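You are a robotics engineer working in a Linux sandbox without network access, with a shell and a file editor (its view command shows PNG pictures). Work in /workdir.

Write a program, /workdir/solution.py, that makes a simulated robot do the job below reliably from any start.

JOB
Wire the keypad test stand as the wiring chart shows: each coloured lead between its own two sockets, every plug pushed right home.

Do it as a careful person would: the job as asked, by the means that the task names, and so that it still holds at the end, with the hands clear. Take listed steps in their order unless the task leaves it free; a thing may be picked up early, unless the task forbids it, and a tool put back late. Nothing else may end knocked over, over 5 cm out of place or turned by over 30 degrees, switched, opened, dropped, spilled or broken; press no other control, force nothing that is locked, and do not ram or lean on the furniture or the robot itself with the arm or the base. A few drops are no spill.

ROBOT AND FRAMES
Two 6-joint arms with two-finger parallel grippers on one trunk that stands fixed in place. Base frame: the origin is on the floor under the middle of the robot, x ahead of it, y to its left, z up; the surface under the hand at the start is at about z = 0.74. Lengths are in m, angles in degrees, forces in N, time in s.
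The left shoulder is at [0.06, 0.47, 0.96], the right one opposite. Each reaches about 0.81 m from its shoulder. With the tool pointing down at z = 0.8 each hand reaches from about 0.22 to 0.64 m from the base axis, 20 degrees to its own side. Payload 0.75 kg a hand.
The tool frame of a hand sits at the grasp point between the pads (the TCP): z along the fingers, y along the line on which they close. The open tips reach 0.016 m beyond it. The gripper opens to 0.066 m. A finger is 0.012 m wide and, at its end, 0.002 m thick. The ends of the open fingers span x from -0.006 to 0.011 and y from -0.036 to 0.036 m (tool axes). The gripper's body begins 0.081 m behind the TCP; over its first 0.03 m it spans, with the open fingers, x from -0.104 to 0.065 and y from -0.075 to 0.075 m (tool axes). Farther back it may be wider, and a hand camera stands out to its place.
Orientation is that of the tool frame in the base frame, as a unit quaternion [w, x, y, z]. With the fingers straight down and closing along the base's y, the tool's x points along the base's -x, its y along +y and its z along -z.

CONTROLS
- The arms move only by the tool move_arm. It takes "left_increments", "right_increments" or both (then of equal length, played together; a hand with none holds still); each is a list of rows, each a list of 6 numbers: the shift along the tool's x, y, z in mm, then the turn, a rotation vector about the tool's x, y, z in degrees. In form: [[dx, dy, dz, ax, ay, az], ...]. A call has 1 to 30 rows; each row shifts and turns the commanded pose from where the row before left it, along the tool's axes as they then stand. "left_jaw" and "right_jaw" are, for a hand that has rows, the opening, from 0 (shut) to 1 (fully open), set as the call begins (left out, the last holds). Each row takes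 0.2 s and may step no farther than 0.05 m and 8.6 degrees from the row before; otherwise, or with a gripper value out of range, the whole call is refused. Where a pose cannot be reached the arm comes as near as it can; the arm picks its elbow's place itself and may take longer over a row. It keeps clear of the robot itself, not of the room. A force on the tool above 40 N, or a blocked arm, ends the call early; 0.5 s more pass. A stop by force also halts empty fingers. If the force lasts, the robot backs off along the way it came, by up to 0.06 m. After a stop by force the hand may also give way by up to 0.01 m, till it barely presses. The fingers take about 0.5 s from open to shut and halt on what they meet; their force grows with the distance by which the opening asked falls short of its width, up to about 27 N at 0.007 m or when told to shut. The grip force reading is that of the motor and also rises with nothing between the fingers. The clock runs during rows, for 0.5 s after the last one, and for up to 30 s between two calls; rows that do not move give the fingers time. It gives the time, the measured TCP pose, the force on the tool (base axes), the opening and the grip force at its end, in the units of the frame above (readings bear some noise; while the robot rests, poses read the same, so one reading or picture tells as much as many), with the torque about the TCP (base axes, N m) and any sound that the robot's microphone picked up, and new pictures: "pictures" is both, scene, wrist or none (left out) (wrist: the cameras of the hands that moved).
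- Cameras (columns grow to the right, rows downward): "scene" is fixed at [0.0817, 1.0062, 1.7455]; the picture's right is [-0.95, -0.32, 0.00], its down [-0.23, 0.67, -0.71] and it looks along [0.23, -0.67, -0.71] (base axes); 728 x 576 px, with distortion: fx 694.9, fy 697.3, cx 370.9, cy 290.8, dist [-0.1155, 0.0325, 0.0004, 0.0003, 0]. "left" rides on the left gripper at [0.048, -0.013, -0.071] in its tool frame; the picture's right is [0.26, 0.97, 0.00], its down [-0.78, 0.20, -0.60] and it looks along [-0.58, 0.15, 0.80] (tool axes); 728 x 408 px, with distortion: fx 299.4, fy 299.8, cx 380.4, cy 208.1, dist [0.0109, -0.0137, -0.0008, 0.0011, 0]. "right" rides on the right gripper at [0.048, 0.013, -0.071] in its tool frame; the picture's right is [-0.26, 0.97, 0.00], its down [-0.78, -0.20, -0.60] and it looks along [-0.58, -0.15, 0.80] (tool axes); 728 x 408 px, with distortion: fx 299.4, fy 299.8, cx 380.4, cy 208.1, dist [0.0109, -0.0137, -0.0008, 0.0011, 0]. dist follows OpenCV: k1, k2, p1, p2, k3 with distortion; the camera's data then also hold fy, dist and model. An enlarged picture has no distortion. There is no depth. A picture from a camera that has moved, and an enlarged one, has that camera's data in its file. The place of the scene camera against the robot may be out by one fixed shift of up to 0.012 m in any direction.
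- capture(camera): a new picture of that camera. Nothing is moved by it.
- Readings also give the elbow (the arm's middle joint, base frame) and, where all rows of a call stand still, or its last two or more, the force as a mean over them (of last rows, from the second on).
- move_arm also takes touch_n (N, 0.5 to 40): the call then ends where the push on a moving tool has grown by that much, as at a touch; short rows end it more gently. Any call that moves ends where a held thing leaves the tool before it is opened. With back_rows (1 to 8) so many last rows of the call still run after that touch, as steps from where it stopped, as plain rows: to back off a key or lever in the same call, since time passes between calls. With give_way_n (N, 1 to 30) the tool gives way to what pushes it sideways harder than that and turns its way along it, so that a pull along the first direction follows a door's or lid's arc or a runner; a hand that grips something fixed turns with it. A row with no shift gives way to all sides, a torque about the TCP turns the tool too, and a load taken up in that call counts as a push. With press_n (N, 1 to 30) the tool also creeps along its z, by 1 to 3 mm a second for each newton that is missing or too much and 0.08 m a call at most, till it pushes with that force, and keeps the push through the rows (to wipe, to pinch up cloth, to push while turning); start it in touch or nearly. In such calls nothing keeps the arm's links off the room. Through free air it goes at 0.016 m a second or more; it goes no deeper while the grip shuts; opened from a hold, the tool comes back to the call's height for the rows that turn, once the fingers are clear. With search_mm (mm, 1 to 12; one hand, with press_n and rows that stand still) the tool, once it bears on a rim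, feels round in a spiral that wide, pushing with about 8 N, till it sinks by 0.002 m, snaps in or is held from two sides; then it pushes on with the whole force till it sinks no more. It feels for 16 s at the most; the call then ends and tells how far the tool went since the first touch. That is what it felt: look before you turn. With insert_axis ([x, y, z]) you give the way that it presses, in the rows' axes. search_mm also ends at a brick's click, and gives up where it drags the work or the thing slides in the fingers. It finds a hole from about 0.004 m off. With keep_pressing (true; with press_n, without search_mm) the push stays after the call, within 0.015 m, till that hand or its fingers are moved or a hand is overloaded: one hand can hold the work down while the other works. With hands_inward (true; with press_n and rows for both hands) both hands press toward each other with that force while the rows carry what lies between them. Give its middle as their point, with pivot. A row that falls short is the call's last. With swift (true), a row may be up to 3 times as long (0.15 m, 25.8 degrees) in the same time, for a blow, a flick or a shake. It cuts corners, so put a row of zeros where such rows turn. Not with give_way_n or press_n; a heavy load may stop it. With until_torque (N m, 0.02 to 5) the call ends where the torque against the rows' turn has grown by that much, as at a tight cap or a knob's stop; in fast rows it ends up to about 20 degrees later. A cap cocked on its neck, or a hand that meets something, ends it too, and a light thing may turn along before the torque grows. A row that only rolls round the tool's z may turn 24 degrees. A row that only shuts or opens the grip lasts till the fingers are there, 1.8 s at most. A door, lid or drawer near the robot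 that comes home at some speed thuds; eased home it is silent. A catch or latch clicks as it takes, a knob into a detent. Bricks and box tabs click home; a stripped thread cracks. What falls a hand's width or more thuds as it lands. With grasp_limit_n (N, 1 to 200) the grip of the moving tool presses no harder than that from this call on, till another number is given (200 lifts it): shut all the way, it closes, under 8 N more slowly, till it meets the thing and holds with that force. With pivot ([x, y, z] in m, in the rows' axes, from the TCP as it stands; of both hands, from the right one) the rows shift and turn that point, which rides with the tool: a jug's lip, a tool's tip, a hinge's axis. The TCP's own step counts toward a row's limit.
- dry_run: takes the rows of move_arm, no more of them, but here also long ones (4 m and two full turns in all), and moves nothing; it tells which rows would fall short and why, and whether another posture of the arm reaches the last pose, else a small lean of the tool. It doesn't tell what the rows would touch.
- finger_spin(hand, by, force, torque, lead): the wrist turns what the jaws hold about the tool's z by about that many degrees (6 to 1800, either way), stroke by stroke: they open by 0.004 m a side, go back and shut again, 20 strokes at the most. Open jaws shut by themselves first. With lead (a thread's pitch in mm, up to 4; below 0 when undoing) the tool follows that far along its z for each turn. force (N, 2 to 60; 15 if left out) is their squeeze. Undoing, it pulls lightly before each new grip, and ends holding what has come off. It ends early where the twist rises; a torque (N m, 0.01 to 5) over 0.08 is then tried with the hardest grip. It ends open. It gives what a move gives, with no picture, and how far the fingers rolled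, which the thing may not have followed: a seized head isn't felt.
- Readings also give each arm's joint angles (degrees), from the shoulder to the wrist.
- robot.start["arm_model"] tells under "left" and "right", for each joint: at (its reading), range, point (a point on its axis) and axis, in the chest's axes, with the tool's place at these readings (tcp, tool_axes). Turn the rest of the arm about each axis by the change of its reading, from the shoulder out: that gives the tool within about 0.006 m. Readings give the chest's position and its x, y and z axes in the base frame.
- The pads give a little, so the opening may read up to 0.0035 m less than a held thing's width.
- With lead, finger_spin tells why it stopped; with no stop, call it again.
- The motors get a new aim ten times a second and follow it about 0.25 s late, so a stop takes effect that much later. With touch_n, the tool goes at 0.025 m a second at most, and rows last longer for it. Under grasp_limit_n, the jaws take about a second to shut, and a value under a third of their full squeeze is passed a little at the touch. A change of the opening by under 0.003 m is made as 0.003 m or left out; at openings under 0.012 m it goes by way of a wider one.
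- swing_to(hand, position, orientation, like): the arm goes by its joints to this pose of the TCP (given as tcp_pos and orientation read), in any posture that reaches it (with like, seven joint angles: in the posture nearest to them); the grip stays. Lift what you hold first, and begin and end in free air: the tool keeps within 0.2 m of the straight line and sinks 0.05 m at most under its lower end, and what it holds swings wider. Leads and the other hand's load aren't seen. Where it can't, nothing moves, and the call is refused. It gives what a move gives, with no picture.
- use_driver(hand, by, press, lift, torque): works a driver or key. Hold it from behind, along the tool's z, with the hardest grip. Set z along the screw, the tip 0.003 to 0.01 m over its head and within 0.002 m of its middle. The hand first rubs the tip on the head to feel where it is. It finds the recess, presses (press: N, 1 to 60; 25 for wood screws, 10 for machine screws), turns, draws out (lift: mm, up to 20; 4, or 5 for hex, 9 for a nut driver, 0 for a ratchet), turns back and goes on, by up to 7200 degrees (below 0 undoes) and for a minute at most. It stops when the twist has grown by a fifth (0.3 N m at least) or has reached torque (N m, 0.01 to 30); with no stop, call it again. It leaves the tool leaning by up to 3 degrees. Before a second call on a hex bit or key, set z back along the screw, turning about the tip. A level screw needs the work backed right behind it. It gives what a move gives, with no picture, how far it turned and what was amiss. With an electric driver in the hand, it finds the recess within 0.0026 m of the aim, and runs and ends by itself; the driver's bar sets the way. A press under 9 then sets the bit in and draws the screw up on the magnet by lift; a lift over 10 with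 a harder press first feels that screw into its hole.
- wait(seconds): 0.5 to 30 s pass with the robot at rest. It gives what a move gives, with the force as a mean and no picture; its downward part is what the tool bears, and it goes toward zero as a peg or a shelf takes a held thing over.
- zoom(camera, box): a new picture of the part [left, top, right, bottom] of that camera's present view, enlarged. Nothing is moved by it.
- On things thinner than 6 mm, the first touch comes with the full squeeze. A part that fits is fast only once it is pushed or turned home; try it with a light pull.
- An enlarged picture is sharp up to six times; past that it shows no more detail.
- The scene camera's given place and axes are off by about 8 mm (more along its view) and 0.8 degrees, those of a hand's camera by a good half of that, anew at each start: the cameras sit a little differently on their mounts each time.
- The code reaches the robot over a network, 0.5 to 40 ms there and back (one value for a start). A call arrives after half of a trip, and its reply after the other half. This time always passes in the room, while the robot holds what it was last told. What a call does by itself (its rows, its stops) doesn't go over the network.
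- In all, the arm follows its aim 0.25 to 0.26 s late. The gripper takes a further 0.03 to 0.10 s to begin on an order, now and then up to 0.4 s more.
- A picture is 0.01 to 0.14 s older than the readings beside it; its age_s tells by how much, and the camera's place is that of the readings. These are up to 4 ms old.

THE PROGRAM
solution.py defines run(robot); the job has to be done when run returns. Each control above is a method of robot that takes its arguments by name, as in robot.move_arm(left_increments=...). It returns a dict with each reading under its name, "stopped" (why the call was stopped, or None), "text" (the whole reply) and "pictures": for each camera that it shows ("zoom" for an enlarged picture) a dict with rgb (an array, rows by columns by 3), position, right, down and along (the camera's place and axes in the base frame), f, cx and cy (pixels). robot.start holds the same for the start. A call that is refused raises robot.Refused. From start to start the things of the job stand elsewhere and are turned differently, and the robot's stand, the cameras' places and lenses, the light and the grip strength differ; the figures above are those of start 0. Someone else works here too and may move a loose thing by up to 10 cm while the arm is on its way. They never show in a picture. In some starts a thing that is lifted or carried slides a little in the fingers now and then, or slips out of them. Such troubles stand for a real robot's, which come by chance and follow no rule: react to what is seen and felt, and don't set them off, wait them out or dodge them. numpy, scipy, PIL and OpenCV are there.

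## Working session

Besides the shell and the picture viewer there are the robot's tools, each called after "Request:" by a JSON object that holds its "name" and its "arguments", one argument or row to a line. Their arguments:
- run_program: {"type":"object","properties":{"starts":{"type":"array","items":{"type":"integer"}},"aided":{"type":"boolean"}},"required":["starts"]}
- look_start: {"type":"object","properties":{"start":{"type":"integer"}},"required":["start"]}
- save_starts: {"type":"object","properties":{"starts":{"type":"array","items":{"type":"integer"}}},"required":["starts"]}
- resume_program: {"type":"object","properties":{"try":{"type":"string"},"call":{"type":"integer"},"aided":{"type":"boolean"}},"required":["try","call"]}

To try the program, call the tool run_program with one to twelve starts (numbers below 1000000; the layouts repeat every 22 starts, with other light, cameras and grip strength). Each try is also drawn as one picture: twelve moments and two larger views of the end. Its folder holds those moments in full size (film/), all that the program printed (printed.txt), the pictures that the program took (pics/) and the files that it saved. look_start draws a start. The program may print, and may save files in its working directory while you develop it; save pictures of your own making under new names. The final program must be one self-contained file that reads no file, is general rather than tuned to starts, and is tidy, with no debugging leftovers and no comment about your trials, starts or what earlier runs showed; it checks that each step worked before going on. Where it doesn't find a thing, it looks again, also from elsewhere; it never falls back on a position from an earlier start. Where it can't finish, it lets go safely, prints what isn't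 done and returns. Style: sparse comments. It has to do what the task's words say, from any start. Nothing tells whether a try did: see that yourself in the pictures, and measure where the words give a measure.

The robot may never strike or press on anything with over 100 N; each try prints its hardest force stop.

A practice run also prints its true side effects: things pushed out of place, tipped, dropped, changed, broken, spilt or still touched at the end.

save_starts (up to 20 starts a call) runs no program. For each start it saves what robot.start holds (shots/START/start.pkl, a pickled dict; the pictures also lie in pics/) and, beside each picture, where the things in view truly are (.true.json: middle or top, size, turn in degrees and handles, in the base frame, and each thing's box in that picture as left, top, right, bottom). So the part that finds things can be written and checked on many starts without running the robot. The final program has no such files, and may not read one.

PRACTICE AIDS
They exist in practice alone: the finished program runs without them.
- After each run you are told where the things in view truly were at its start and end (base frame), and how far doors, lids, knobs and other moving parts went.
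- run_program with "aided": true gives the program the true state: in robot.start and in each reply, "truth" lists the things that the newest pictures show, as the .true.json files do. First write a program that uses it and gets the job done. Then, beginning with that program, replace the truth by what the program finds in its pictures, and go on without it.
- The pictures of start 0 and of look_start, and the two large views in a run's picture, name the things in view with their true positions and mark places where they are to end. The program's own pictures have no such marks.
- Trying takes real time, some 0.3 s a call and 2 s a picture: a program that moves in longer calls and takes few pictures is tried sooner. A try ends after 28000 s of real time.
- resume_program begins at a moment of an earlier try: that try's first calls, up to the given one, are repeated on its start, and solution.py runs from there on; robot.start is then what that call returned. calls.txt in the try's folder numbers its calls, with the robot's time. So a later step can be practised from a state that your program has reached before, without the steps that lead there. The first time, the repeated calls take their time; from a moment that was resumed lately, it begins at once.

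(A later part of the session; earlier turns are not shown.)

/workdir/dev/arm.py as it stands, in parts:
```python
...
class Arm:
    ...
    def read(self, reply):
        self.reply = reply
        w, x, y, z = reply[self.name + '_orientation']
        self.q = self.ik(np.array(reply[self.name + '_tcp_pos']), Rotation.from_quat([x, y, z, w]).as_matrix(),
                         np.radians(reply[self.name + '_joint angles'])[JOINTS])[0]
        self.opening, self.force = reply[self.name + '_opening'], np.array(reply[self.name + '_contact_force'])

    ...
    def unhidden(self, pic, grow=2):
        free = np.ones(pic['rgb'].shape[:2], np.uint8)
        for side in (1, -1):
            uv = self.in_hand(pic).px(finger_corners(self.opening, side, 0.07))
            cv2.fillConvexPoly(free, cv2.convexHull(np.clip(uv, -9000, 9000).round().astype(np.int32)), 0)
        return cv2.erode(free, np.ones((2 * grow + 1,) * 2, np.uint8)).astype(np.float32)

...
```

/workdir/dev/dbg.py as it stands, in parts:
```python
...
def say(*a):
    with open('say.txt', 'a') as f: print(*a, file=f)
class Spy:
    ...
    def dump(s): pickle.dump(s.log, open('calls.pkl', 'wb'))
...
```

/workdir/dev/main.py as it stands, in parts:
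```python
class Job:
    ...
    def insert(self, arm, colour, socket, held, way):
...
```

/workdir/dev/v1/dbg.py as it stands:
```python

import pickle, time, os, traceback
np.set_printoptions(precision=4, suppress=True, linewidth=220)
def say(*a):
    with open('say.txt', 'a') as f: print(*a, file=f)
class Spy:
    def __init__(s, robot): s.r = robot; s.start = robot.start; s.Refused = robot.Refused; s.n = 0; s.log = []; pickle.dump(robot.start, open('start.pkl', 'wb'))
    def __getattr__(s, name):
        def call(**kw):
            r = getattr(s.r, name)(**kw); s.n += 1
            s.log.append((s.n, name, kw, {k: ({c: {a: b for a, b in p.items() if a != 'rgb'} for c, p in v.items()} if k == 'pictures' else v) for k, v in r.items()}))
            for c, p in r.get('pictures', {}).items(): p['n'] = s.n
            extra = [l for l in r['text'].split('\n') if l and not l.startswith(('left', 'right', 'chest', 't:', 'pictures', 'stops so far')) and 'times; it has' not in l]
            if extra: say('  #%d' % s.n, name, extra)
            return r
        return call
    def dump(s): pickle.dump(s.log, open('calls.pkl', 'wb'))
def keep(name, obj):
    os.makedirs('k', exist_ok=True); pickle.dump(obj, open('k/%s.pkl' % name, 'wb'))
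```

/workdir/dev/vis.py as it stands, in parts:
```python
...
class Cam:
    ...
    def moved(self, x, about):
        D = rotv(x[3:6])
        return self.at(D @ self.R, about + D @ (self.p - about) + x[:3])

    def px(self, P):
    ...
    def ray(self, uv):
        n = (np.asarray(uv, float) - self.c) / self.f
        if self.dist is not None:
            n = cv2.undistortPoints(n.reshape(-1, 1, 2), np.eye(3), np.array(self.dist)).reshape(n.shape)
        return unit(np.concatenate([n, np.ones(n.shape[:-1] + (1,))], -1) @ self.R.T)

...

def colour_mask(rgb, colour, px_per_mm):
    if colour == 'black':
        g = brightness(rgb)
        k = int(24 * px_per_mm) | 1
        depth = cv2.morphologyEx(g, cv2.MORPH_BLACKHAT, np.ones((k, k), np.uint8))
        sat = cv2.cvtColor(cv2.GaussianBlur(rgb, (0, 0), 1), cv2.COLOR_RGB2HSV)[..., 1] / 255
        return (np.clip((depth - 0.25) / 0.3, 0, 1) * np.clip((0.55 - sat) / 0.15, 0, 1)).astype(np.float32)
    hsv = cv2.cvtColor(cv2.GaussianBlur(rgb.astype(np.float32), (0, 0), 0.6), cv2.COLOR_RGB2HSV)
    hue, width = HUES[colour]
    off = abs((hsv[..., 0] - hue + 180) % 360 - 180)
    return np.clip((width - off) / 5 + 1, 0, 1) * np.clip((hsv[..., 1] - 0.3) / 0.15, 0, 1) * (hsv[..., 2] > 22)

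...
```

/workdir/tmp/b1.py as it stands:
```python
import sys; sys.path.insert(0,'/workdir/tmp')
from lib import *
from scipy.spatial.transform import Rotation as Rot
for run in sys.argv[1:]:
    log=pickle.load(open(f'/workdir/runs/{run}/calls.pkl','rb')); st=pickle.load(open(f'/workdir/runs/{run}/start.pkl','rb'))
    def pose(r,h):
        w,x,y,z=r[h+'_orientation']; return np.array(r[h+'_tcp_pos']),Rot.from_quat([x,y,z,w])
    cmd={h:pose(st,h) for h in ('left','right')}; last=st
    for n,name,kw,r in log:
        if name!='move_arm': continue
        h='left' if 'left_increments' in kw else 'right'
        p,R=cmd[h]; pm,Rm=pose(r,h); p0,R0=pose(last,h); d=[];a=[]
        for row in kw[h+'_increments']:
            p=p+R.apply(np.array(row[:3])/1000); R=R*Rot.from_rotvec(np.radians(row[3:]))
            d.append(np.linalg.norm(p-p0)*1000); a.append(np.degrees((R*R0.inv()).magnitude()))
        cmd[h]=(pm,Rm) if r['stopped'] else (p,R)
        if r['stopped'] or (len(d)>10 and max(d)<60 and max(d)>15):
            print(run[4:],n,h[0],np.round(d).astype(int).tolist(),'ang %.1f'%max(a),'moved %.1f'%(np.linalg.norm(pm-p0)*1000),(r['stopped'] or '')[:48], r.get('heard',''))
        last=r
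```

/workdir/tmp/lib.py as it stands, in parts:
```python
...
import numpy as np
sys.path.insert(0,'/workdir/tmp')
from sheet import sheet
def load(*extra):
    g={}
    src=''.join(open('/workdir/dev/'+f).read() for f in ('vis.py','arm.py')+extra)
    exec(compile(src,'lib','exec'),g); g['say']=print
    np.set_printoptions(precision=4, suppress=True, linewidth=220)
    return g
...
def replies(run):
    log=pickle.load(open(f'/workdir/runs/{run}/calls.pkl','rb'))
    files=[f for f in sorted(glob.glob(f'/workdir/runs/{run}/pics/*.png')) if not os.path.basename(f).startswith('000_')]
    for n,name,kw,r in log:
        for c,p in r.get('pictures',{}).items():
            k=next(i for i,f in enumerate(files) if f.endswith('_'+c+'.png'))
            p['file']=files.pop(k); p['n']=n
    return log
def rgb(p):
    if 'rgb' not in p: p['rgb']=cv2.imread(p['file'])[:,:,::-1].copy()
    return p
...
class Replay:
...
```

Request:
{"name": "run_program", "arguments": {
  "starts": [0,14,15,3,5,9],
  "aided": true
}}

```text
start 0: the program ran to its end; ended at 343 s after 287 calls; force stops 0; side effects: none; picture: runs/014_start0/film.png
truly, at the start (base frame, m): black test lead middle [0.446, 0.431, 0.743]; black plug middle [0.536, 0.5, 0.746], turned -76.0 degrees; black plug middle [0.558, 0.413, 0.746], turned -76.0 degrees; red test lead middle [0.321, 0.253, 0.743]; red plug middle [0.435, 0.259, 0.746], turned -110.0 degrees; red plug middle [0.403, 0.174, 0.746], turned -110.0 degrees; green test lead middle [0.33, 0.057, 0.743]; green plug middle [0.433, 0.106, 0.746], turned -88.0 degrees; green plug middle [0.437, 0.016, 0.746], turned -88.0 degrees; yellow test lead middle [0.33, -0.1, 0.744]; yellow plug middle [0.417, -0.028, 0.746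], turned -71.0 degrees; yellow plug middle [0.443, -0.108, 0.747], turned -74.0 degrees; blue test lead middle [0.38, -0.187, 0.743]; blue plug middle [0.494, -0.193, 0.746], turned -116.0 degrees; blue plug middle [0.454, -0.273, 0.746], turned -115.0 degrees
truly, at the end (base frame, m): black test lead middle [0.404, 0.186, 0.769]; black plug middle [0.49, 0.085, 0.776], turned -90.0 degrees; black plug middle [0.49, 0.275, 0.776], turned -90.0 degrees; red test lead middle [0.391, 0.242, 0.757]; red plug middle [0.49, 0.317, 0.776], turned -90.0 degrees; red plug middle [0.49, 0.169, 0.776], turned -90.0 degrees; green test lead middle [0.389, 0.171, 0.758]; green plug middle [0.49, 0.233, 0.776], turned -90.0 degrees; green plug middle [0.49, 0.127, 0.776], turned -90.0 degrees; yellow test lead middle [0.387, -0.034, 0.758]; yellow plug middle [0.49, 0.001, 0.776], turned -90.0 degrees; yellow plug middle [0.49, -0.063, 0.776], turned -90.0 degrees; blue test lead middle [0.39, -0.032, 0.763]; blue plug middle [0.49, 0.043, 0.776], turned -90.0 degrees; blue plug middle [0.49, -0.105, 0.776], turned -90.0 degrees; red test weight middle [0.33, 0.575, 0.748], turned -90.0 degrees

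start 14: the program ran to its end; ended at 325 s after 288 calls; force stops 0; side effects: none; picture: runs/014_start14/film.png
truly, at the start (base frame, m): black test lead middle [0.277, 0.367, 0.743]; black plug middle [0.386, 0.402, 0.746], turned -96.0 degrees; black plug middle [0.377, 0.312, 0.746], turned -96.0 degrees; red test lead middle [0.283, 0.133, 0.743]; red plug middle [0.371, 0.205, 0.746], turned -74.0 degrees; red plug middle [0.395, 0.118, 0.746], turned -74.0 degrees; green test lead middle [0.248, -0.009, 0.743]; green plug middle [0.337, 0.062, 0.746], turned -75.0 degrees; green plug middle [0.36, -0.024, 0.746], turned -75.0 degrees; yellow test lead middle [0.25, -0.113, 0.743]; yellow plug middle [0.361, -0.088, 0.746], turned -100.0 degrees; yellow plug middle [0.345, -0.177, 0.746], turned -100.0 degrees; blue test lead middle [0.253, -0.346, 0.743]; blue plug middle [0.307, -0.246, 0.746], turned -52.0 degrees; blue plug middle [0.363, -0.317, 0.746], turned -52.0 degrees; wiring chart middle [0.715, -0.086, 0.873], turned -96.0 degrees
truly, at the end (base frame, m): black test lead middle [0.354, 0.135, 0.767]; black plug middle [0.44, 0.035, 0.776], turned -90.0 degrees; black plug middle [0.44, 0.225, 0.776], turned -90.0 degrees; red test lead middle [0.341, 0.192, 0.757]; red plug middle [0.439, 0.267, 0.776], turned -90.0 degrees; red plug middle [0.44, 0.119, 0.776], turned -90.0 degrees; green test lead middle [0.34, 0.116, 0.76]; green plug middle [0.44, 0.183, 0.776], turned -90.0 degrees; green plug middle [0.44, 0.077, 0.776], turned -90.0 degrees; yellow test lead middle [0.337, -0.081, 0.758]; yellow plug middle [0.44, -0.049, 0.776], turned -90.0 degrees; yellow plug middle [0.44, -0.113, 0.776], turned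 -90.0 degrees; blue test lead middle [0.34, -0.082, 0.761]; blue plug middle [0.44, -0.007, 0.776], turned -90.0 degrees; blue plug middle [0.44, -0.155, 0.776], turned -89.0 degrees; red test weight middle [0.28, 0.525, 0.748], turned -90.0 degrees

start 15: the program ran to its end; ended at 480 s after 352 calls; force stops 0; side effects: none; picture: runs/014_start15/film.png
truly, at the start (base frame, m): black test lead middle [0.487, 0.468, 0.743]; black plug middle [0.575, 0.54, 0.746], turned -74.0 degrees; black plug middle [0.6, 0.453, 0.746], turned -74.0 degrees; red test lead middle [0.318, 0.201, 0.744]; red plug middle [0.432, 0.218, 0.746], turned -104.0 degrees; red plug middle [0.407, 0.131, 0.747], turned -104.0 degrees; green test lead middle [0.384, 0.132, 0.743]; green plug middle [0.492, 0.167, 0.746], turned -95.0 degrees; green plug middle [0.485, 0.078, 0.746], turned -95.0 degrees; yellow test lead middle [0.351, -0.03, 0.743]; yellow plug middle [0.452, 0.022, 0.746], turned -86.0 degrees; yellow plug middle [0.459, -0.068, 0.746], turned -86.0 degrees; blue test lead middle [0.361, -0.158, 0.743]; blue plug middle [0.472, -0.134, 0.746], turned -101.0 degrees; blue plug middle [0.455, -0.222, 0.746], turned -101.0 degrees; red test weight middle [0.38, 0.625, 0.748], turned -90.0 degrees
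truly, at the end (base frame, m): black test lead middle [0.456, 0.234, 0.778]; black plug middle [0.54, 0.135, 0.776], turned -90.0 degrees; black plug middle [0.54, 0.325, 0.776], turned -90.0 degrees; red test lead middle [0.442, 0.297, 0.76]; red plug middle [0.54, 0.367, 0.776], turned -90.0 degrees; red plug middle [0.54, 0.219, 0.776], turned -89.0 degrees; green test lead middle [0.454, 0.238, 0.76]; green plug middle [0.54, 0.283, 0.776], turned -90.0 degrees; green plug middle [0.54, 0.177, 0.776], turned -89.0 degrees; yellow test lead middle [0.406, 0.024, 0.752]; yellow plug middle [0.54, 0.051, 0.776], turned -90.0 degrees; yellow plug middle [0.459, -0.069, 0.746], turned -107.0 degrees; blue test lead middle [0.361, -0.158, 0.743]; blue plug middle [0.472, -0.134, 0.746], turned -101.0 degrees; blue plug middle [0.455, -0.222, 0.746], turned -101.0 degrees; tissue box middle [0.71, -0.52, 1.067], turned -87.0 degrees

start 3: the program ran to its end; ended at 660 s after 538 calls; force stops 0; side effects: none; picture: runs/014_start3/film.png
truly, at the start (base frame, m): black test lead middle [0.275, 0.316, 0.741]; black plug middle [0.358, 0.394, 0.746], turned -70.0 degrees; black plug middle [0.389, 0.309, 0.747], turned -70.0 degrees; red test lead middle [0.391, 0.282, 0.743]; red plug middle [0.494, 0.33, 0.746], turned -88.0 degrees; red plug middle [0.497, 0.24, 0.746], turned -88.0 degrees; green test lead middle [0.38, 0.029, 0.743]; green plug middle [0.484, 0.076, 0.746], turned -89.0 degrees; green plug middle [0.485, -0.014, 0.746], turned -89.0 degrees; yellow test lead middle [0.285, 0.067, 0.742]; yellow plug middle [0.386, 0.121, 0.746], turned -85.0 degrees; yellow plug middle [0.393, 0.031, 0.747], turned -85.0 degrees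; blue test lead middle [0.296, -0.133, 0.742]; blue plug middle [0.405, -0.103, 0.746], turned -98.0 degrees; blue plug middle [0.393, -0.191, 0.746], turned -98.0 degrees; red test weight middle [0.38, 0.625, 0.748], turned -90.0 degrees
truly, at the end (base frame, m): black test lead middle [0.453, 0.228, 0.775]; black plug middle [0.539, 0.135, 0.776], turned -90.0 degrees; black plug middle [0.54, 0.325, 0.776], turned -89.0 degrees; red test lead middle [0.441, 0.291, 0.757]; red plug middle [0.54, 0.367, 0.776], turned -90.0 degrees; red plug middle [0.54, 0.219, 0.776], turned -90.0 degrees; green test lead middle [0.485, 0.167, 0.771]; green plug middle [0.54, 0.283, 0.776], turned -89.0 degrees; green plug middle [0.539, 0.177, 0.776], turned -90.0 degrees; yellow test lead middle [0.48, 0.062, 0.76]; yellow plug middle [0.54, 0.051, 0.776], turned -90.0 degrees; yellow plug middle [0.539, -0.013, 0.776], turned 90.0 degrees; blue test lead middle [0.41, 0.036, 0.753]; blue plug middle [0.54, 0.093, 0.776], turned -90.0 degrees; blue plug middle [0.454, -0.093, 0.746], turned -132.0 degrees; wiring chart middle [0.842, 0.051, 0.873], turned -84.0 degrees

start 5: the program ran to its end; ended at 582 s after 412 calls; force stops 0; side effects: none; picture: runs/014_start5/film.png
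truly, at the start (base frame, m): black test lead middle [0.261, 0.272, 0.743]; black plug middle [0.359, 0.331, 0.746], turned -82.0 degrees; black plug middle [0.371, 0.242, 0.746], turned -82.0 degrees; red test lead middle [0.28, 0.134, 0.744]; red plug middle [0.372, 0.202, 0.746], turned -80.0 degrees; red plug middle [0.395, 0.096, 0.746], turned -85.0 degrees; green test lead middle [0.265, 0.129, 0.743]; green plug middle [0.378, 0.141, 0.746], turned -105.0 degrees; green plug middle [0.351, 0.056, 0.746], turned -104.0 degrees; yellow test lead middle [0.282, -0.021, 0.743]; yellow plug middle [0.396, -0.026, 0.746], turned -116.0 degrees; yellow plug middle [0.357, -0.107, 0.746], turned -116.0 degrees; blue test lead middle [0.306, -0.226, 0.743]; blue plug middle [0.42, -0.22, 0.746], turned -110.0 degrees; blue plug middle [0.389, -0.304, 0.746], turned -110.0 degrees; red test weight middle [0.28, 0.575, 0.748], turned -90.0 degrees
truly, at the end (base frame, m): black test lead middle [0.348, 0.194, 0.764]; black plug middle [0.44, 0.275, 0.776], turned -90.0 degrees; black plug middle [0.44, 0.085, 0.776], turned -91.0 degrees; red test lead middle [0.345, 0.228, 0.76]; red plug middle [0.44, 0.317, 0.776], turned -90.0 degrees; red plug middle [0.44, 0.169, 0.776], turned -90.0 degrees; green test lead middle [0.338, 0.172, 0.761]; green plug middle [0.44, 0.233, 0.776], turned -90.0 degrees; green plug middle [0.44, 0.127, 0.777], turned -91.0 degrees; yellow test lead middle [0.337, -0.031, 0.758]; yellow plug middle [0.44, 0.001, 0.776], turned -91.0 degrees; yellow plug middle [0.44, -0.063, 0.776], turned -90.0 degrees; blue test lead middle [0.34, -0.032, 0.761]; blue plug middle [0.44, 0.043, 0.776], turned -90.0 degrees; blue plug middle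 [0.44, -0.105, 0.776], turned -90.0 degrees; red test weight middle [0.28, 0.575, 0.748], turned -90.0 degrees

start 9: the program ran to its end; ended at 448 s after 380 calls; force stops 0; side effects: none; picture: runs/014_start9/film.png
truly, at the start (base frame, m): black test lead middle [0.306, 0.453, 0.743]; black plug middle [0.419, 0.439, 0.746], turned -120.0 degrees; black plug middle [0.373, 0.362, 0.746], turned -120.0 degrees; red test lead middle [0.325, 0.161, 0.744]; red plug middle [0.437, 0.178, 0.746], turned -104.0 degrees; red plug middle [0.415, 0.092, 0.746], turned -104.0 degrees; green test lead middle [0.339, 0.086, 0.743]; green plug middle [0.444, 0.131, 0.746], turned -91.0 degrees; green plug middle [0.443, 0.041, 0.746], turned -90.0 degrees; yellow test lead middle [0.327, -0.064, 0.743]; yellow plug middle [0.426, -0.008, 0.746], turned -84.0 degrees; yellow plug middle [0.436, -0.098, 0.746], turned -84.0 degrees; blue test lead middle [0.29, -0.172, 0.743]; blue plug middle [0.402, -0.193, 0.746], turned -124.0 degrees; blue plug middle [0.352, -0.268, 0.746], turned -124.0 degrees; red test weight middle [0.33, 0.575, 0.748], turned -90.0 degrees
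truly, at the end (base frame, m): black test lead middle [0.405, 0.18, 0.77]; black plug middle [0.49, 0.085, 0.776], turned -91.0 degrees; black plug middle [0.49, 0.275, 0.776], turned -90.0 degrees; red test lead middle [0.393, 0.228, 0.76]; red plug middle [0.49, 0.317, 0.776], turned -90.0 degrees; red plug middle [0.489, 0.169, 0.776], turned -90.0 degrees; green test lead middle [0.393, 0.199, 0.757]; green plug middle [0.49, 0.233, 0.776], turned -90.0 degrees; green plug middle [0.49, 0.127, 0.776], turned -90.0 degrees; yellow test lead middle [0.386, -0.032, 0.758]; yellow plug middle [0.49, 0.001, 0.776], turned -90.0 degrees; yellow plug middle [0.49, -0.063, 0.776], turned -90.0 degrees; blue test lead middle [0.39, -0.031, 0.763]; blue plug middle [0.49, 0.043, 0.776], turned -89.0 degrees; blue plug middle [0.49, -0.105, 0.776], turned -90.0 degrees; red test weight middle [0.33, 0.575, 0.748], turned -90.0 degrees
```

```bash
cd /workdir; cat > tmp/sum.py <<'E'
import re,sys,glob
for run in sys.argv[1:]:
  for d in sorted(glob.glob(f'/workdir/runs/{run}*')):
    L=open(d+'/say.txt').read().split('\n'); out=[]; cur=''; n=0; last=''
    def flush():
        global cur,n
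        if cur: out.append(cur+(f' p{last}x{n}' if n else ''))
        cur='';n=0
    for i,l in enumerate(L):
        if l.startswith('====='):
            flush(); w=l.split(); cur=(w[1][:3]+''.join(re.findall(r'\d+',l.split('call')[0])))+'#'+w[-1]+'/L%d'%(i+1)
        elif l.startswith('   push'): n+=1; last=l.split()[1]
        elif l.startswith('   pick') and 'ahead 0.000' not in l: cur+=' slide'+l.split('ahead')[1].split()[0].replace('0.0','')
        elif l.startswith('   set down'): cur+=' SET'
        elif l.startswith('   regrip'): cur+=' REGRIP'
        elif l.startswith('TROUBLE'): cur+=' !!'+' '.join(l.split()[1:]).replace('the ','').replace('plug ','')[:44]
        elif l.startswith('UNREACH'): cur+=' UNREACH'
        elif 'stopped in' in l: cur+=' STOP('+l.split('hand): ')[1][:18]+')'
        elif l.startswith(('DONE','Exception')) or 'Error' in l: flush(); out.append(l[:150])
    flush(); print(d.split('/')[-1],' | '.join(out),'\n')
E
python tmp/sum.py 014
```

```text
014_start0 red03#26/L58 p19x4 | red0#45/L93 p19x4 | gre24#64/L128 p19x4 | gre4#84/L165 p19x4 | bla15#104/L202 p19x4 | bla5#123/L237 p19x4 | yel78#144/L276 p21x5 | yel7#166/L316 STOP(the arm was blocke) REGRIP STOP(the arm was blocke) STOP(the arm was blocke) !!stopped in row 1 (right hand): arm was block p19x11 | blu69#211/L396 STOP(the arm was blocke) REGRIP p15x7 | blu9#242/L447 p21x6 | che#265/L489 | DONE [0, 1, 2, 3, 4, 5, 6, 7, 8, 9] {'black': 0, 'red': 0, 'yellow': 1, 'green': 0, 'blue': 0} 

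014_start14 red03#26/L58 p21x5 | red0#48/L99 p24x12 | gre24#76/L151 p27x16 | gre4#107/L210 p21x6 | bla15#128/L249 p21x8 | bla5#151/L292 p15x3 | yel78#171/L329 STOP(the arm was blocke) p21x5 | yel8#192/L367 p15x3 | blu69#212/L404 STOP(the arm was blocke) REGRIP STOP(the arm was blocke) STOP(the arm was blocke) !!stopped in row 1 (right hand): arm was block p19x9 | blu9#243/L459 p21x6 | che#266/L502 | DONE [0, 1, 2, 3, 4, 5, 6, 7, 8, 9] {'black': 0, 'red': 0, 'yellow': 0, 'green': 0, 'blue': 1} 

014_start15  UNREACH | red03#26/L59 SET !!red would not go into its socket p10x2 | gre24#58/L114 p21x6 | gre4#86/L165 p24x12 | red03#119/L226 p21x5 | red3#141/L266 slide35 SET !!red sits badly in fingers | red3#155/L289 slide28 p27x16 | bla15#193/L359 p21x5 | bla5#220/L408 p19x4 | yel78#245/L453 p19x4 | yel8#271/L500 !!yellow does not lie as it was seen | yel8#278/L514 !!yellow does not lie as it was seen | yel8#295/L548 !!no loose yellow was found | yel8#313/L584 !!yellow does not lie as it was seen | blu69#319/L597 !!blue does not lie as it was seen | blu69#324/L608 !!blue does not lie as it was seen | blu69#330/L621 !!no loose blue was found | blu69#347/L655 !!blue does not lie as it was seen | Exception: too many 

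014_start3  UNREACH | red03#26/L59 p21x6 | red0#48/L100 REGRIP p21x31 | gre24#102/L197 REGRIP p19x28 | gre4#154/L290 p27x15 | yel78#185/L349 STOP(the arm was blocke) REGRIP STOP(the arm was blocke) p19x9 | yel7#217/L402 slide28 STOP(the arm was blocke) STOP(the arm was blocke) SET !!stopped in row 10 (left hand): arm was block | yel7#234/L429 slide-14 !!yellow was missed | yel7#243/L444 slide28 STOP(the arm was blocke) STOP(the arm was blocke) SET !!stopped in row 10 (left hand): arm was block | yel7#256/L465 !!yellow does not lie as it was seen | bla15#264/L481 slide07 p24x12 | bla5#294/L537 p21x7 | blu69#330/L602 SET !!blue would not go into its socket | blu69#354/L642 SET !!blue would not go into its socket | blu69#378/L682 SET !!blue would not go into its socket | blu69#401/L721 SET | yel7#410/L736 slide28 SET !!yellow would not go into its socket | yel7#435/L777 STOP(the arm was blocke) REGRIP STOP(the arm was blocke) p21x14 | blu69#479/L852 STOP(the arm was blocke) REGRIP p19x13 | blu9#514/L912 SET !!blue would not go into its socket | Exception: too many 

014_start5 yel78#26/L58 STOP(the arm was blocke) STOP(the arm was blocke) SET STOP(the held thing lef) !!stopped in row 5 (left hand): held thing lef p19x6 | yel78#59/L120 p21x5 | yel7#80/L158 !!yellow does not lie as it was seen | yel7#85/L168 !!yellow does not lie as it was seen | yel7#106/L207 !!no loose yellow was found | blu69#124/L243 STOP(the arm was blocke) REGRIP STOP(the arm was blocke) REGRIP STOP(the arm was blocke) p19x12 | blu9#165/L308 p21x5 | red03#187/L349 p21x6 | red0#209/L389 p21x6 | bla15#230/L428 p19x4 | bla5#250/L465 p19x4 | gre24#271/L504 p19x4 | gre4#290/L539 p21x5 | yel7#311/L578 !!yellow does not lie as it was seen | yel7#322/L598 !!yellow does not lie as it was seen | yel7#344/L638 !!no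 loose yellow was found | yel7#362/L674 !!yellow does not lie as it was seen | yel7#373/L694 !!yellow does not lie as it was seen | yel7#394/L733 !!no loose yellow was found | Exception: too many 

014_start9 gre24#26/L58 p21x7 | gre4#49/L101 p21x9 | yel78#79/L156 p19x4 | yel7#99/L192 SET !!yellow would not go into its socket p10x2 | yel7#132/L248 STOP(the arm was blocke) p19x4 | blu69#158/L295 p19x4 | blu9#180/L335 p19x4 | red03#199/L370 SET !!red would not go into its socket p10x4 | red03#239/L438 p21x5 | red3#267/L489 p19x4 | bla15#287/L526 p24x14 | bla5#330/L605 p21x5 | che#358/L656 | DONE [0, 1, 2, 3, 4, 5, 6, 7, 8, 9] {'black': 0, 'red': 1, 'yellow': 1, 'green': 0, 'blue': 0} 
```

```bash
cd /workdir; mkdir -p dev/v2; cp dev/*.py dev/v2/; cat > tmp/flex.py <<'E'
import sys; sys.path.insert(0,'/workdir/tmp')
from lib import *
g=load('plan.py'); Cam=g['Cam']; from scipy.optimize import least_squares
rows=[]
for run in sorted(os.path.basename(d) for d in glob.glob('/workdir/runs/014*')):
    log=replies(run); F=pickle.load(open(f'/workdir/runs/{run}/flex.pkl','rb')); R0=Replay(run)
    arms={n:g['Arm'](R0,n,np.zeros(4)) for n in('left','right')}; ref=None
    for e in F:
        pic=log[e['n']-1][3].get('pictures',{}).get(e['arm'])
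        if pic is None or log[e['n']-1][3]['stopped']: continue
        im=rgb(pic)['rgb']; gray=cv2.cvtColor(im,cv2.COLOR_RGB2GRAY); cam=Cam(pic,e['R'],e['p'])
        if e['force']==0:
            a=arms[e['arm']]; a.opening=e['opening']; a.mount_R,a.mount_p=e['mount']
            m=(a.unhidden(pic,12)>0).astype(np.uint8)
            for c in ('red','green','yellow'): m[cv2.dilate((g['colour_mask'](im,c,1)>0.5).astype(np.uint8),np.ones((13,13)))>0]=0
            uv=cv2.goodFeaturesToTrack(gray,300,0.03,6,mask=m)[:,0]; d=cam.ray(uv)
            P=[];U=[]
            for u,r in zip(uv,d):
                h=cam.p+r*(-cam.p[0]/r[0]) if r[0]>0.05 else None
                if h is None: continue
                top=0.072 if abs(h[1])<0.106 else 0.06
                if abs(h[1])>0.25 or 0.1<abs(h[1])<0.128: continue
                if 0.002<h[2]<top-0.003: P.append(h);U.append(u)
                elif h[2]>top+0.003 and r[2]<-0.1:
                    h=cam.p+r*((top-cam.p[2])/r[2])
                    if 0.003<h[0]<0.08 and abs(h[1])<(0.1 if top>0.07 else 0.25) and (top>0.07 or abs(h[1])>0.128): P.append(h);U.append(u)
            ref=(e,gray,np.array(P),np.array(U,np.float32)) if len(P)>15 else None; continue
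        if ref is None or ref[0]['socket']!=e['socket'] or e['n']-ref[0]['n']>7: continue
        e0,g0,P,U=ref
        V,ok,_=cv2.calcOpticalFlowPyrLK(g0,gray,U,cam.px(P).astype(np.float32),winSize=(13,13),maxLevel=2,flags=cv2.OPTFLOW_USE_INITIAL_FLOW)
        ok=ok[:,0]>0; tcp=e['tcp'][0]
        r=least_squares(lambda x:np.r_[(cam.moved(x,tcp).px(P[ok])-V[ok]).ravel(),x[:3]*30],np.zeros(6),loss='cauchy',f_scale=0.5,x_scale=[.001]*3+[.01]*3)
        good=(abs(r.fun)<0.7).mean()
        if good<0.7: continue
        x=np.r_[e['to_base']@r.x[:3],e['to_base']@r.x[3:]]
        rows.append(dict(run=run,arm=e['arm'],socket=e['socket'],force=e['force'],x=x,J=e['J'],tau=e['torque'],lag=(e['aim']-e['q'])-(e0['aim']-e0['q']),n=len(P),F=e['F']-e0['F']))
pickle.dump(rows,open('/workdir/tmp/flex.pkl','wb')); print(len(rows))
for r in rows[::len(rows)//22]: print(r['run'][4:],r['arm'][0],r['socket'],r['force'],r['n'],(r['x'][:3]*1000).round(1),np.degrees(r['x'][3:]).round(1),'dq',np.degrees(np.linalg.solve(r['J'],r['x'])).round(1),'tau',r['tau'].round(1))
E
python tmp/flex.py
```

```text
216
start0 l 3 5 141 [-0.6  0.3 -0.1] [ 0.2  0.1 -0.2] dq [ 0.  -0.   0.   0.   0.2 -0.2] tau [-1.9 -0.6 -1.2 -0.6 -0.5  0. ]
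start0 l 2 10 72 [ 0.1  0.3 -0.1] [ 0.1 -0.  -0.1] dq [-0.   0.   0.  -0.1 -0.1 -0.1] tau [-2.4 -1.2 -3.1 -0.8 -1.4  0. ]
start0 r 8 15 58 [-0.8  0.2  0.6] [-0.1 -0.3 -0. ] dq [ 0.2 -0.2  0.3 -0.5 -0.2  0.5] tau [-5.8 -1.7 -3.2 -1.8 -1.5 -0. ]
start0 r 6 5 94 [-0.1  0.3  0.1] [-0.1  0.1  0. ] dq [ 0.   0.1 -0.2  0.1  0.2 -0.1] tau [-2.5 -1.2 -1.2 -0.7 -0.3 -0. ]
start14 l 0 21 33 [-0.3 -0.5  0.5] [0.  0.  0.1] dq [ 0.1 -0.1 -0.  -0.1  0.2  0.3] tau [-3.5 -3.2 -7.8 -1.3 -3.2 -0. ]
start14 l 1 15 38 [-0.2 -0.4 -0.2] [ 0.2  0.1 -0. ] dq [ 0.1  0.1 -0.1 -0.1  0.2  0.2] tau [-3.5 -1.7 -4.8 -1.2 -2.1  0. ]
start14 r 9 10 37 [ 0.2  0.1 -0.1] [-0.1  0.1  0. ] dq [ 0.   0.1 -0.2  0.1  0.3 -0.1] tau [-3.1 -1.  -2.7 -1.  -1.  -0. ]
start15 l 4 10 112 [ 0.1 -0.1 -0.1] [ 0.1  0.2 -0. ] dq [-0.   0.1 -0.3  0.1  0.3 -0.1] tau [-3.  -1.4 -2.8 -1.  -1.5 -0. ]
start15 l 3 5 130 [ 0.1 -0.1  0.1] [0.1 0.1 0. ] dq [ 0.   0.  -0.1  0.1  0.2 -0.1] tau [-2.  -1.5 -1.8 -0.5 -0.4  0. ]
start15 l 5 5 94 [-0.1  0.2  0.2] [-0.   0.2 -0.1] dq [-0.1  0.  -0.1  0.2  0.2 -0.2] tau [-2.3 -0.8 -1.2 -0.7 -0.5  0. ]
start3 l 3 15 125 [-0.2  0.3  0.5] [ 0.1 -0.   0. ] dq [ 0.  -0.1  0.1 -0.1  0.1  0.1] tau [-3.8 -2.3 -4.6 -1.2 -2.3 -0. ]
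start3 l 2 10 83 [0.1 0.  0.1] [-0.   0.  -0.1] dq [-0.  -0.  -0.   0.1 -0.  -0.2] tau [-1.7 -1.4 -3.5 -0.6 -1.7 -0. ]
start3 l 8 10 71 [-0.6 -0.   0.7] [0.1 0.1 0.3] dq [ 0.1 -0.1 -0.1 -0.3  0.3  0.6] tau [-4.8 -2.1 -2.4 -1.  -1.1 -0. ]
start3 l 5 10 71 [-0.2  0.1  0.2] [-0.   0.1 -0. ] dq [-0.  -0.   0.   0.1  0.  -0.1] tau [-3.7 -2.  -2.7 -1.2 -1.4  0. ]
start3 l 6 15 62 [-0.5  0.3  0.2] [ 0.1  0.  -0. ] dq [ 0.  -0.1  0.1 -0.   0.1 -0. ] tau [-5.7 -2.4 -3.6 -1.8 -1.8 -0. ]
start5 r 8 5 50 [-0.2  0.1  0.2] [0.  0.2 0.1] dq [-0.  -0.  -0.1  0.2  0.1 -0.3] tau [-2.  -0.5 -1.1 -0.6 -0.5 -0. ]
start5 r 9 10 28 [ 0.2 -0.2 -0.2] [-0.1 -0.2 -0. ] dq [ 0.   0.   0.1 -0.3 -0.1  0.2] tau [-3.6 -1.4 -2.6 -1.2 -1.  -0. ]
start5 l 0 10 36 [ 0.2 -0.6 -0.3] [0.  0.1 0.1] dq [ 0.1  0.1 -0.2 -0.   0.1  0.2] tau [-1.6 -1.3 -3.7 -0.5 -1.6  0. ]
start5 l 2 15 56 [-0.2 -0.1 -0.1] [-0.1 -0.1 -0.1] dq [ 0.  -0.1  0.2 -0.  -0.3 -0.1] tau [-3.5 -1.9 -4.9 -1.2 -1.9  0. ]
start9 l 2 21 71 [-0.5  0.5  0.3] [-0.1 -0.2 -0.1] dq [-0.  -0.2  0.4 -0.1 -0.4  0. ] tau [-4.6 -2.5 -6.7 -1.4 -3.2  0. ]
start9 r 8 19 78 [-0.2  0.3 -0.1] [ 0.   0.1 -0.1] dq [ 0.   0.1 -0.1  0.1  0.1 -0. ] tau [-7.8 -1.9 -3.8 -2.4 -1.8 -0. ]
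start9 r 9 5 20 [-0.1  0.1  0.1] [-0.   0.1  0. ] dq [ 0.   0.  -0.1  0.1  0.2 -0.1] tau [-1.9 -0.7 -1.2 -0.6 -0.6 -0. ]
start9 l 0 15 48 [-0.5  0.3  0.3] [ 0.  -0.   0.2] dq [ 0.  -0.1  0.1 -0.4  0.   0.5] tau [-2.4 -2.  -5.5 -0.7 -1.9  0. ]
start9 l 1 5 29 [-1.8  0.1 -0.2] [ 0.2  0.4 -0.1] dq [ 0.1 -0.   0.   0.1  0.5 -0.2] tau [-1.4 -0.9 -1.7 -0.4 -0.8  0. ]
```

```bash
cd /workdir; cat > tmp/ins.py <<'E'
import re,sys
run,a,b=sys.argv[1],int(sys.argv[2]),int(sys.argv[3])
L=open(f'/workdir/runs/{run}/say.txt').read().split('\n')[a-1:b]; out=[]
for i,l in enumerate(L):
    if l.startswith('====='): out.append('\n'+l[6:])
    if l.startswith('   closed'): out.append('grip '+l.split()[2])
    if l.startswith('   seated'): out.append('\n '+' '.join(l.split()[1:]))
    if 'stopped in' in l: out.append('STOP'+l.split('stopped in row')[1][:3])
    if l.startswith('   push'):
        t=L[i+1]; n=[float(v) for v in re.findall(r'-?\d+\.?\d*',t)]; w=l.split()
        out.append('%s%s: %.1f(%.1f,%.1f) F%.0f,%.0f,%.0f %s%s'%(w[1],'' if float(w[2])==float(w[3])==0 else '[%g,%g]'%(float(w[2]),float(w[3])),n[0],n[1],n[2],-n[5],n[6],n[7],'x%d y%+d p%+d'%(round(n[-5]*1000)%50-40,n[-2]+90,n[-1]-90) if len(n)>8 else '',' SNAP' if 'snap' in t else ''))
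print(' | '.join(out))
E
python tmp/ins.py 014_start3 100 197;  python tmp/ins.py 014_start0 316 446; python tmp/ins.py 014_start14 151 210; python tmp/b1.py 014_start0 014_start14 | grep -E "stopp" | cut -c1-100
```

```text
red [0] call 48 | grip 33.3 | 5: 2.5(0.2,0.1) F6,1,-8 x-12 y+0 p-2 | 10: 3.8(0.3,1.3) F11,-1,-7 x-10 y+1 p-5 | 15: 4.4(0.2,1.9) F14,0,-7 x-10 y+1 p-5 | 19: 5.3(0.3,2.2) F18,-2,-7 x-9 y+2 p-6 | 21: 5.7(0.4,2.5) F24,-0,-6 x-9 y+2 p-7 | 21[0,-1]: 6.8(0.0,2.6) F23,1,-1 x-8 y+2 p-7 | 21[-1,0]: 6.8(0.1,2.6) F25,2,-4 x-8 y+2 p-7 | 21[0,1]: 6.8(-0.1,2.6) F26,1,-8 x-8 y+2 p-7 | 21[1,0]: 6.9(-0.2,2.5) F24,-4,-4 x-8 y+2 p-7 | 24: 6.9(-0.0,2.5) F29,-1,-6 x-8 y+2 p-7 | 24[0,-1]: 6.9(-0.1,2.4) F29,0,-2 x-8 y+2 p-7 | 24[-1,0]: 6.9(-0.0,2.5) F28,2,-4 x-8 y+2 p-7 | 24[0,1]: 7.0(-0.1,2.4) F30,-1,-8 x-8 y+2 p-7 | 24[1,0]: 7.0(-0.1,2.3) F29,-6,-5 x-8 y+2 p-7 | 27: 7.0(-0.1,2.4) F32,-1,-7 x-8 y+2 p-7 | 27[0,-1.5]: 7.1(-0.0,2.3) F31,0,1 x-8 y+2 p-7 | 27[-1.5,0]: 7.1(0.3,2.3) F32,4,-4 x-8 y+2 p-7 | 27[0,1.5]: 7.2(0.0,2.2) F33,-1,-8 x-8 y+2 p-7 | 27[1.5,0]: 7.2(-0.3,2.3) F34,-6,-5 x-8 y+2 p-7 | 28: 7.2(-0.4,2.3) F32,-1,-4 x-8 y+2 p-7 | 28[0,-0.7]: 7.3(-0.4,2.3) F33,-1,-1 x-8 y+2 p-7 | 28[-0.7,0]: 7.3(-0.1,2.3) F34,0,-3 x-8 y+2 p-7 | 28[0,0.7]: 7.3(-0.0,2.3) F34,-1,-6 x-8 y+2 p-7 | 28[0.7,0]: 7.3(-0.1,2.3) F30,-3,-5 x-8 y+2 p-7 | 
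 0 red left 15 122 0.92 [-8.5 0.7 -3.2] [0.999 0.012 0.033] gap 8.6 0.50 call 90 | 5: 5.2(-0.5,0.4) F11,-0,1 x-7 y-2 p+3 | 10: 5.5(-0.5,0.2) F15,-1,1 x-6 y-2 p+3 | 15: 6.6(-0.6,0.4) F20,-1,0 x-5 y-2 p+3 | 19: 7.6(-0.7,0.7) F23,-3,0 x-5 y-1 p+2 | 21: 8.8(-0.7,0.9) F26,-3,0 x-4 y-1 p+2 | 21[0,-1]: 9.0(-0.8,0.5) F31,-0,9 x-4 y-1 p+2 | 21[-1,0]: 12.5(-1.3,1.2) F20,-0,-5 x0 y-1 p+2 SNAP | 
green [2, 4] call 102

yellow [7] call 166 | grip 27.0 | 5: 1.7(-0.7,0.3) F6,0,-3 x-12 y+0 p-1 | 10: 1.8(-0.7,0.2) F8,2,-5 x-12 y+0 p-1 | 5: 3.7(-0.2,-0.4) F8,-2,-4 x-10 y+0 p+0 | 10: 7.8(-0.9,0.2) F10,-1,-4 x-6 y+0 p-2 | 15: 9.3(-0.4,0.1) F16,-2,-4 x-5 y+1 p-2 | 19: 10.3(-0.7,-0.2) F24,-3,-4 x-4 y+1 p-2 | STOP 1  | 21: 9.9(-0.4,0.4) F2,-2,2 x-4 y+1 p-2 | 
 7 yellow right 20 161 0.95 [-4.7 -1. -0.9] [ 1. 0.025 -0.012] gap 4.2 0.50 call 202 | 5: 10.4(0.6,-0.8) F11,-4,-0 x-4 y-1 p+0 | 10: 10.6(0.5,-1.0) F19,-6,-0 x-4 y-1 p+0 | 15: 11.2(0.9,-1.3) F19,-2,-1 x-4 y+0 p+0 | 19: 15.1(-0.2,-0.4) F21,1,-6 x0 y+1 p-2 SNAP | STOP 1  | STOP 1  | STOP 1  | 
blue [6, 9] call 211 | grip 27.0 | 5: 5.1(-0.4,-0.8) F9,-7,-2 x-9 y+0 p-1 | 10: 9.0(-0.7,-0.3) F13,-4,-3 x-5 y+0 p-2 | 15: 10.3(-0.5,-0.6) F20,-7,-2 x-4 y+0 p-2 | STOP 1  | 19: 10.3(-0.3,0.4) F2,-5,-1 x-4 y+0 p-2 | 
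 6 blue left 20 138 0.83 [-4.8 -0.8 -0.3] [ 0.999 0.031 -0.02 ] gap 4.0 0.50 call 234 | 5: 10.8(0.0,0.0) F14,7,4 x-4 y+2 p+0 | 10: 10.9(0.0,0.1) F17,6,2 x-4 y+2 p+0 | 15: 15.3(0.4,0.8) F17,-1,-1 x0 y+0 p-1 SNAP

green [2, 4] call 76 | grip 33.1 | 5: 4.0(0.4,-0.0) F6,2,-1 x-10 y-1 p-2 | 10: 6.8(0.7,0.4) F10,2,-3 x-7 y-1 p-2 | 15: 8.0(0.5,0.3) F16,3,-3 x-6 y-1 p-3 | 19: 8.4(0.9,0.4) F22,-0,-3 x-6 y-1 p-3 | 21: 8.9(1.0,0.5) F25,2,-3 x-5 y-1 p-4 | 21[0,-1]: 10.1(0.9,0.3) F24,1,2 x-5 y-1 p-3 | 21[-1,0]: 10.1(0.8,0.4) F24,5,-2 x-5 y-1 p-3 | 21[0,1]: 10.2(0.9,0.3) F27,3,-7 x-5 y-1 p-3 | 21[1,0]: 10.3(0.8,0.2) F26,0,-0 x-5 y-1 p-3 | 24: 10.4(0.8,0.2) F30,3,-2 x-5 y-1 p-3 | 24[0,-1]: 11.4(0.7,-0.2) F26,3,2 x-4 y-1 p-2 | 24[-1,0]: 11.6(0.7,-0.1) F29,5,-4 x-4 y-1 p-2 | 24[0,1]: 11.6(0.8,-0.0) F29,2,-8 x-4 y-1 p-2 | 24[1,0]: 11.7(0.8,-0.1) F28,0,-3 x-3 y-1 p-2 | 27: 12.5(0.7,0.2) F27,-0,-7 x-3 y-1 p-3 | 27[0,-1.5]: 16.0(0.5,0.0) F25,-1,-2 x0 y-1 p-2 SNAP | 
green [4] call 107
start0 198 r [101] ang 8.4 moved 0.9 stopped in row 1 (right hand): the arm was block 
start0 210 r [72, 48, 24, 2] ang 5.8 moved 0.8 stopped in row 1 (right hand): the arm was block 
start0 229 r [100] ang 7.6 moved 1.0 stopped in row 1 (right hand): the arm was block 
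start14 190 r [88] ang 7.3 moved 3.9 stopped in row 1 (right hand): the arm was block snap
start14 230 r [100] ang 8.4 moved 0.4 stopped in row 1 (right hand): the arm was block 
start14 242 r [66, 44, 22, 5] ang 5.1 moved 0.3 stopped in row 1 (right hand): the arm was block 
```

```bash
cd /workdir; ls; ls dev tmp | head -120; wc -l dev/*.py; cat dev/mk.sh
```

```text
__pycache__
dev
pics
runs
shots
solution.py
start0
tmp
dev:
arm.py
base.py
dbg.py
main.py
main1.py
mk.sh
old
plan.py
probe_old.py
t.py
test2.py
test2head.py
v1
v2
vis.py

tmp:
V.pkl
a.png
a.txt
an1.py
an10.py
an11.py
an12.py
an13.py
an14.py
an2.py
an3.py
an4.py
an5.py
an6.py
an7.py
an8.py
an9.py
b.png
b.txt
b1.py
c.png
cmp.py
d1.py
d2.py
d3.py
d4.py
f1.py
f2.py
f3.py
f4.py
flex.pkl
flex.py
ins.py
lib.py
o.png
p1.py
pk.py
plugfits.pkl
rp.py
sc0.png
sc1.png
sc2.png
sc3.png
sh.py
sheet.py
sum.py
t1.py
v.sh
z.py
zdata.pkl
zposes.pkl
  227 dev/arm.py
   84 dev/base.py
   27 dev/dbg.py
  472 dev/main.py
  136 dev/main1.py
   99 dev/plan.py
  104 dev/probe_old.py
   30 dev/t.py
   39 dev/test2.py
   30 dev/test2head.py
  386 dev/vis.py
 1634 total
#!/bin/bash
cd /workdir; cat dev/vis.py dev/arm.py dev/plan.py dev/dbg.py dev/main.py "$@" > solution.py; python -m py_compile solution.py && wc -l solution.py; python -m pyflakes solution.py 2>/dev/null
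```

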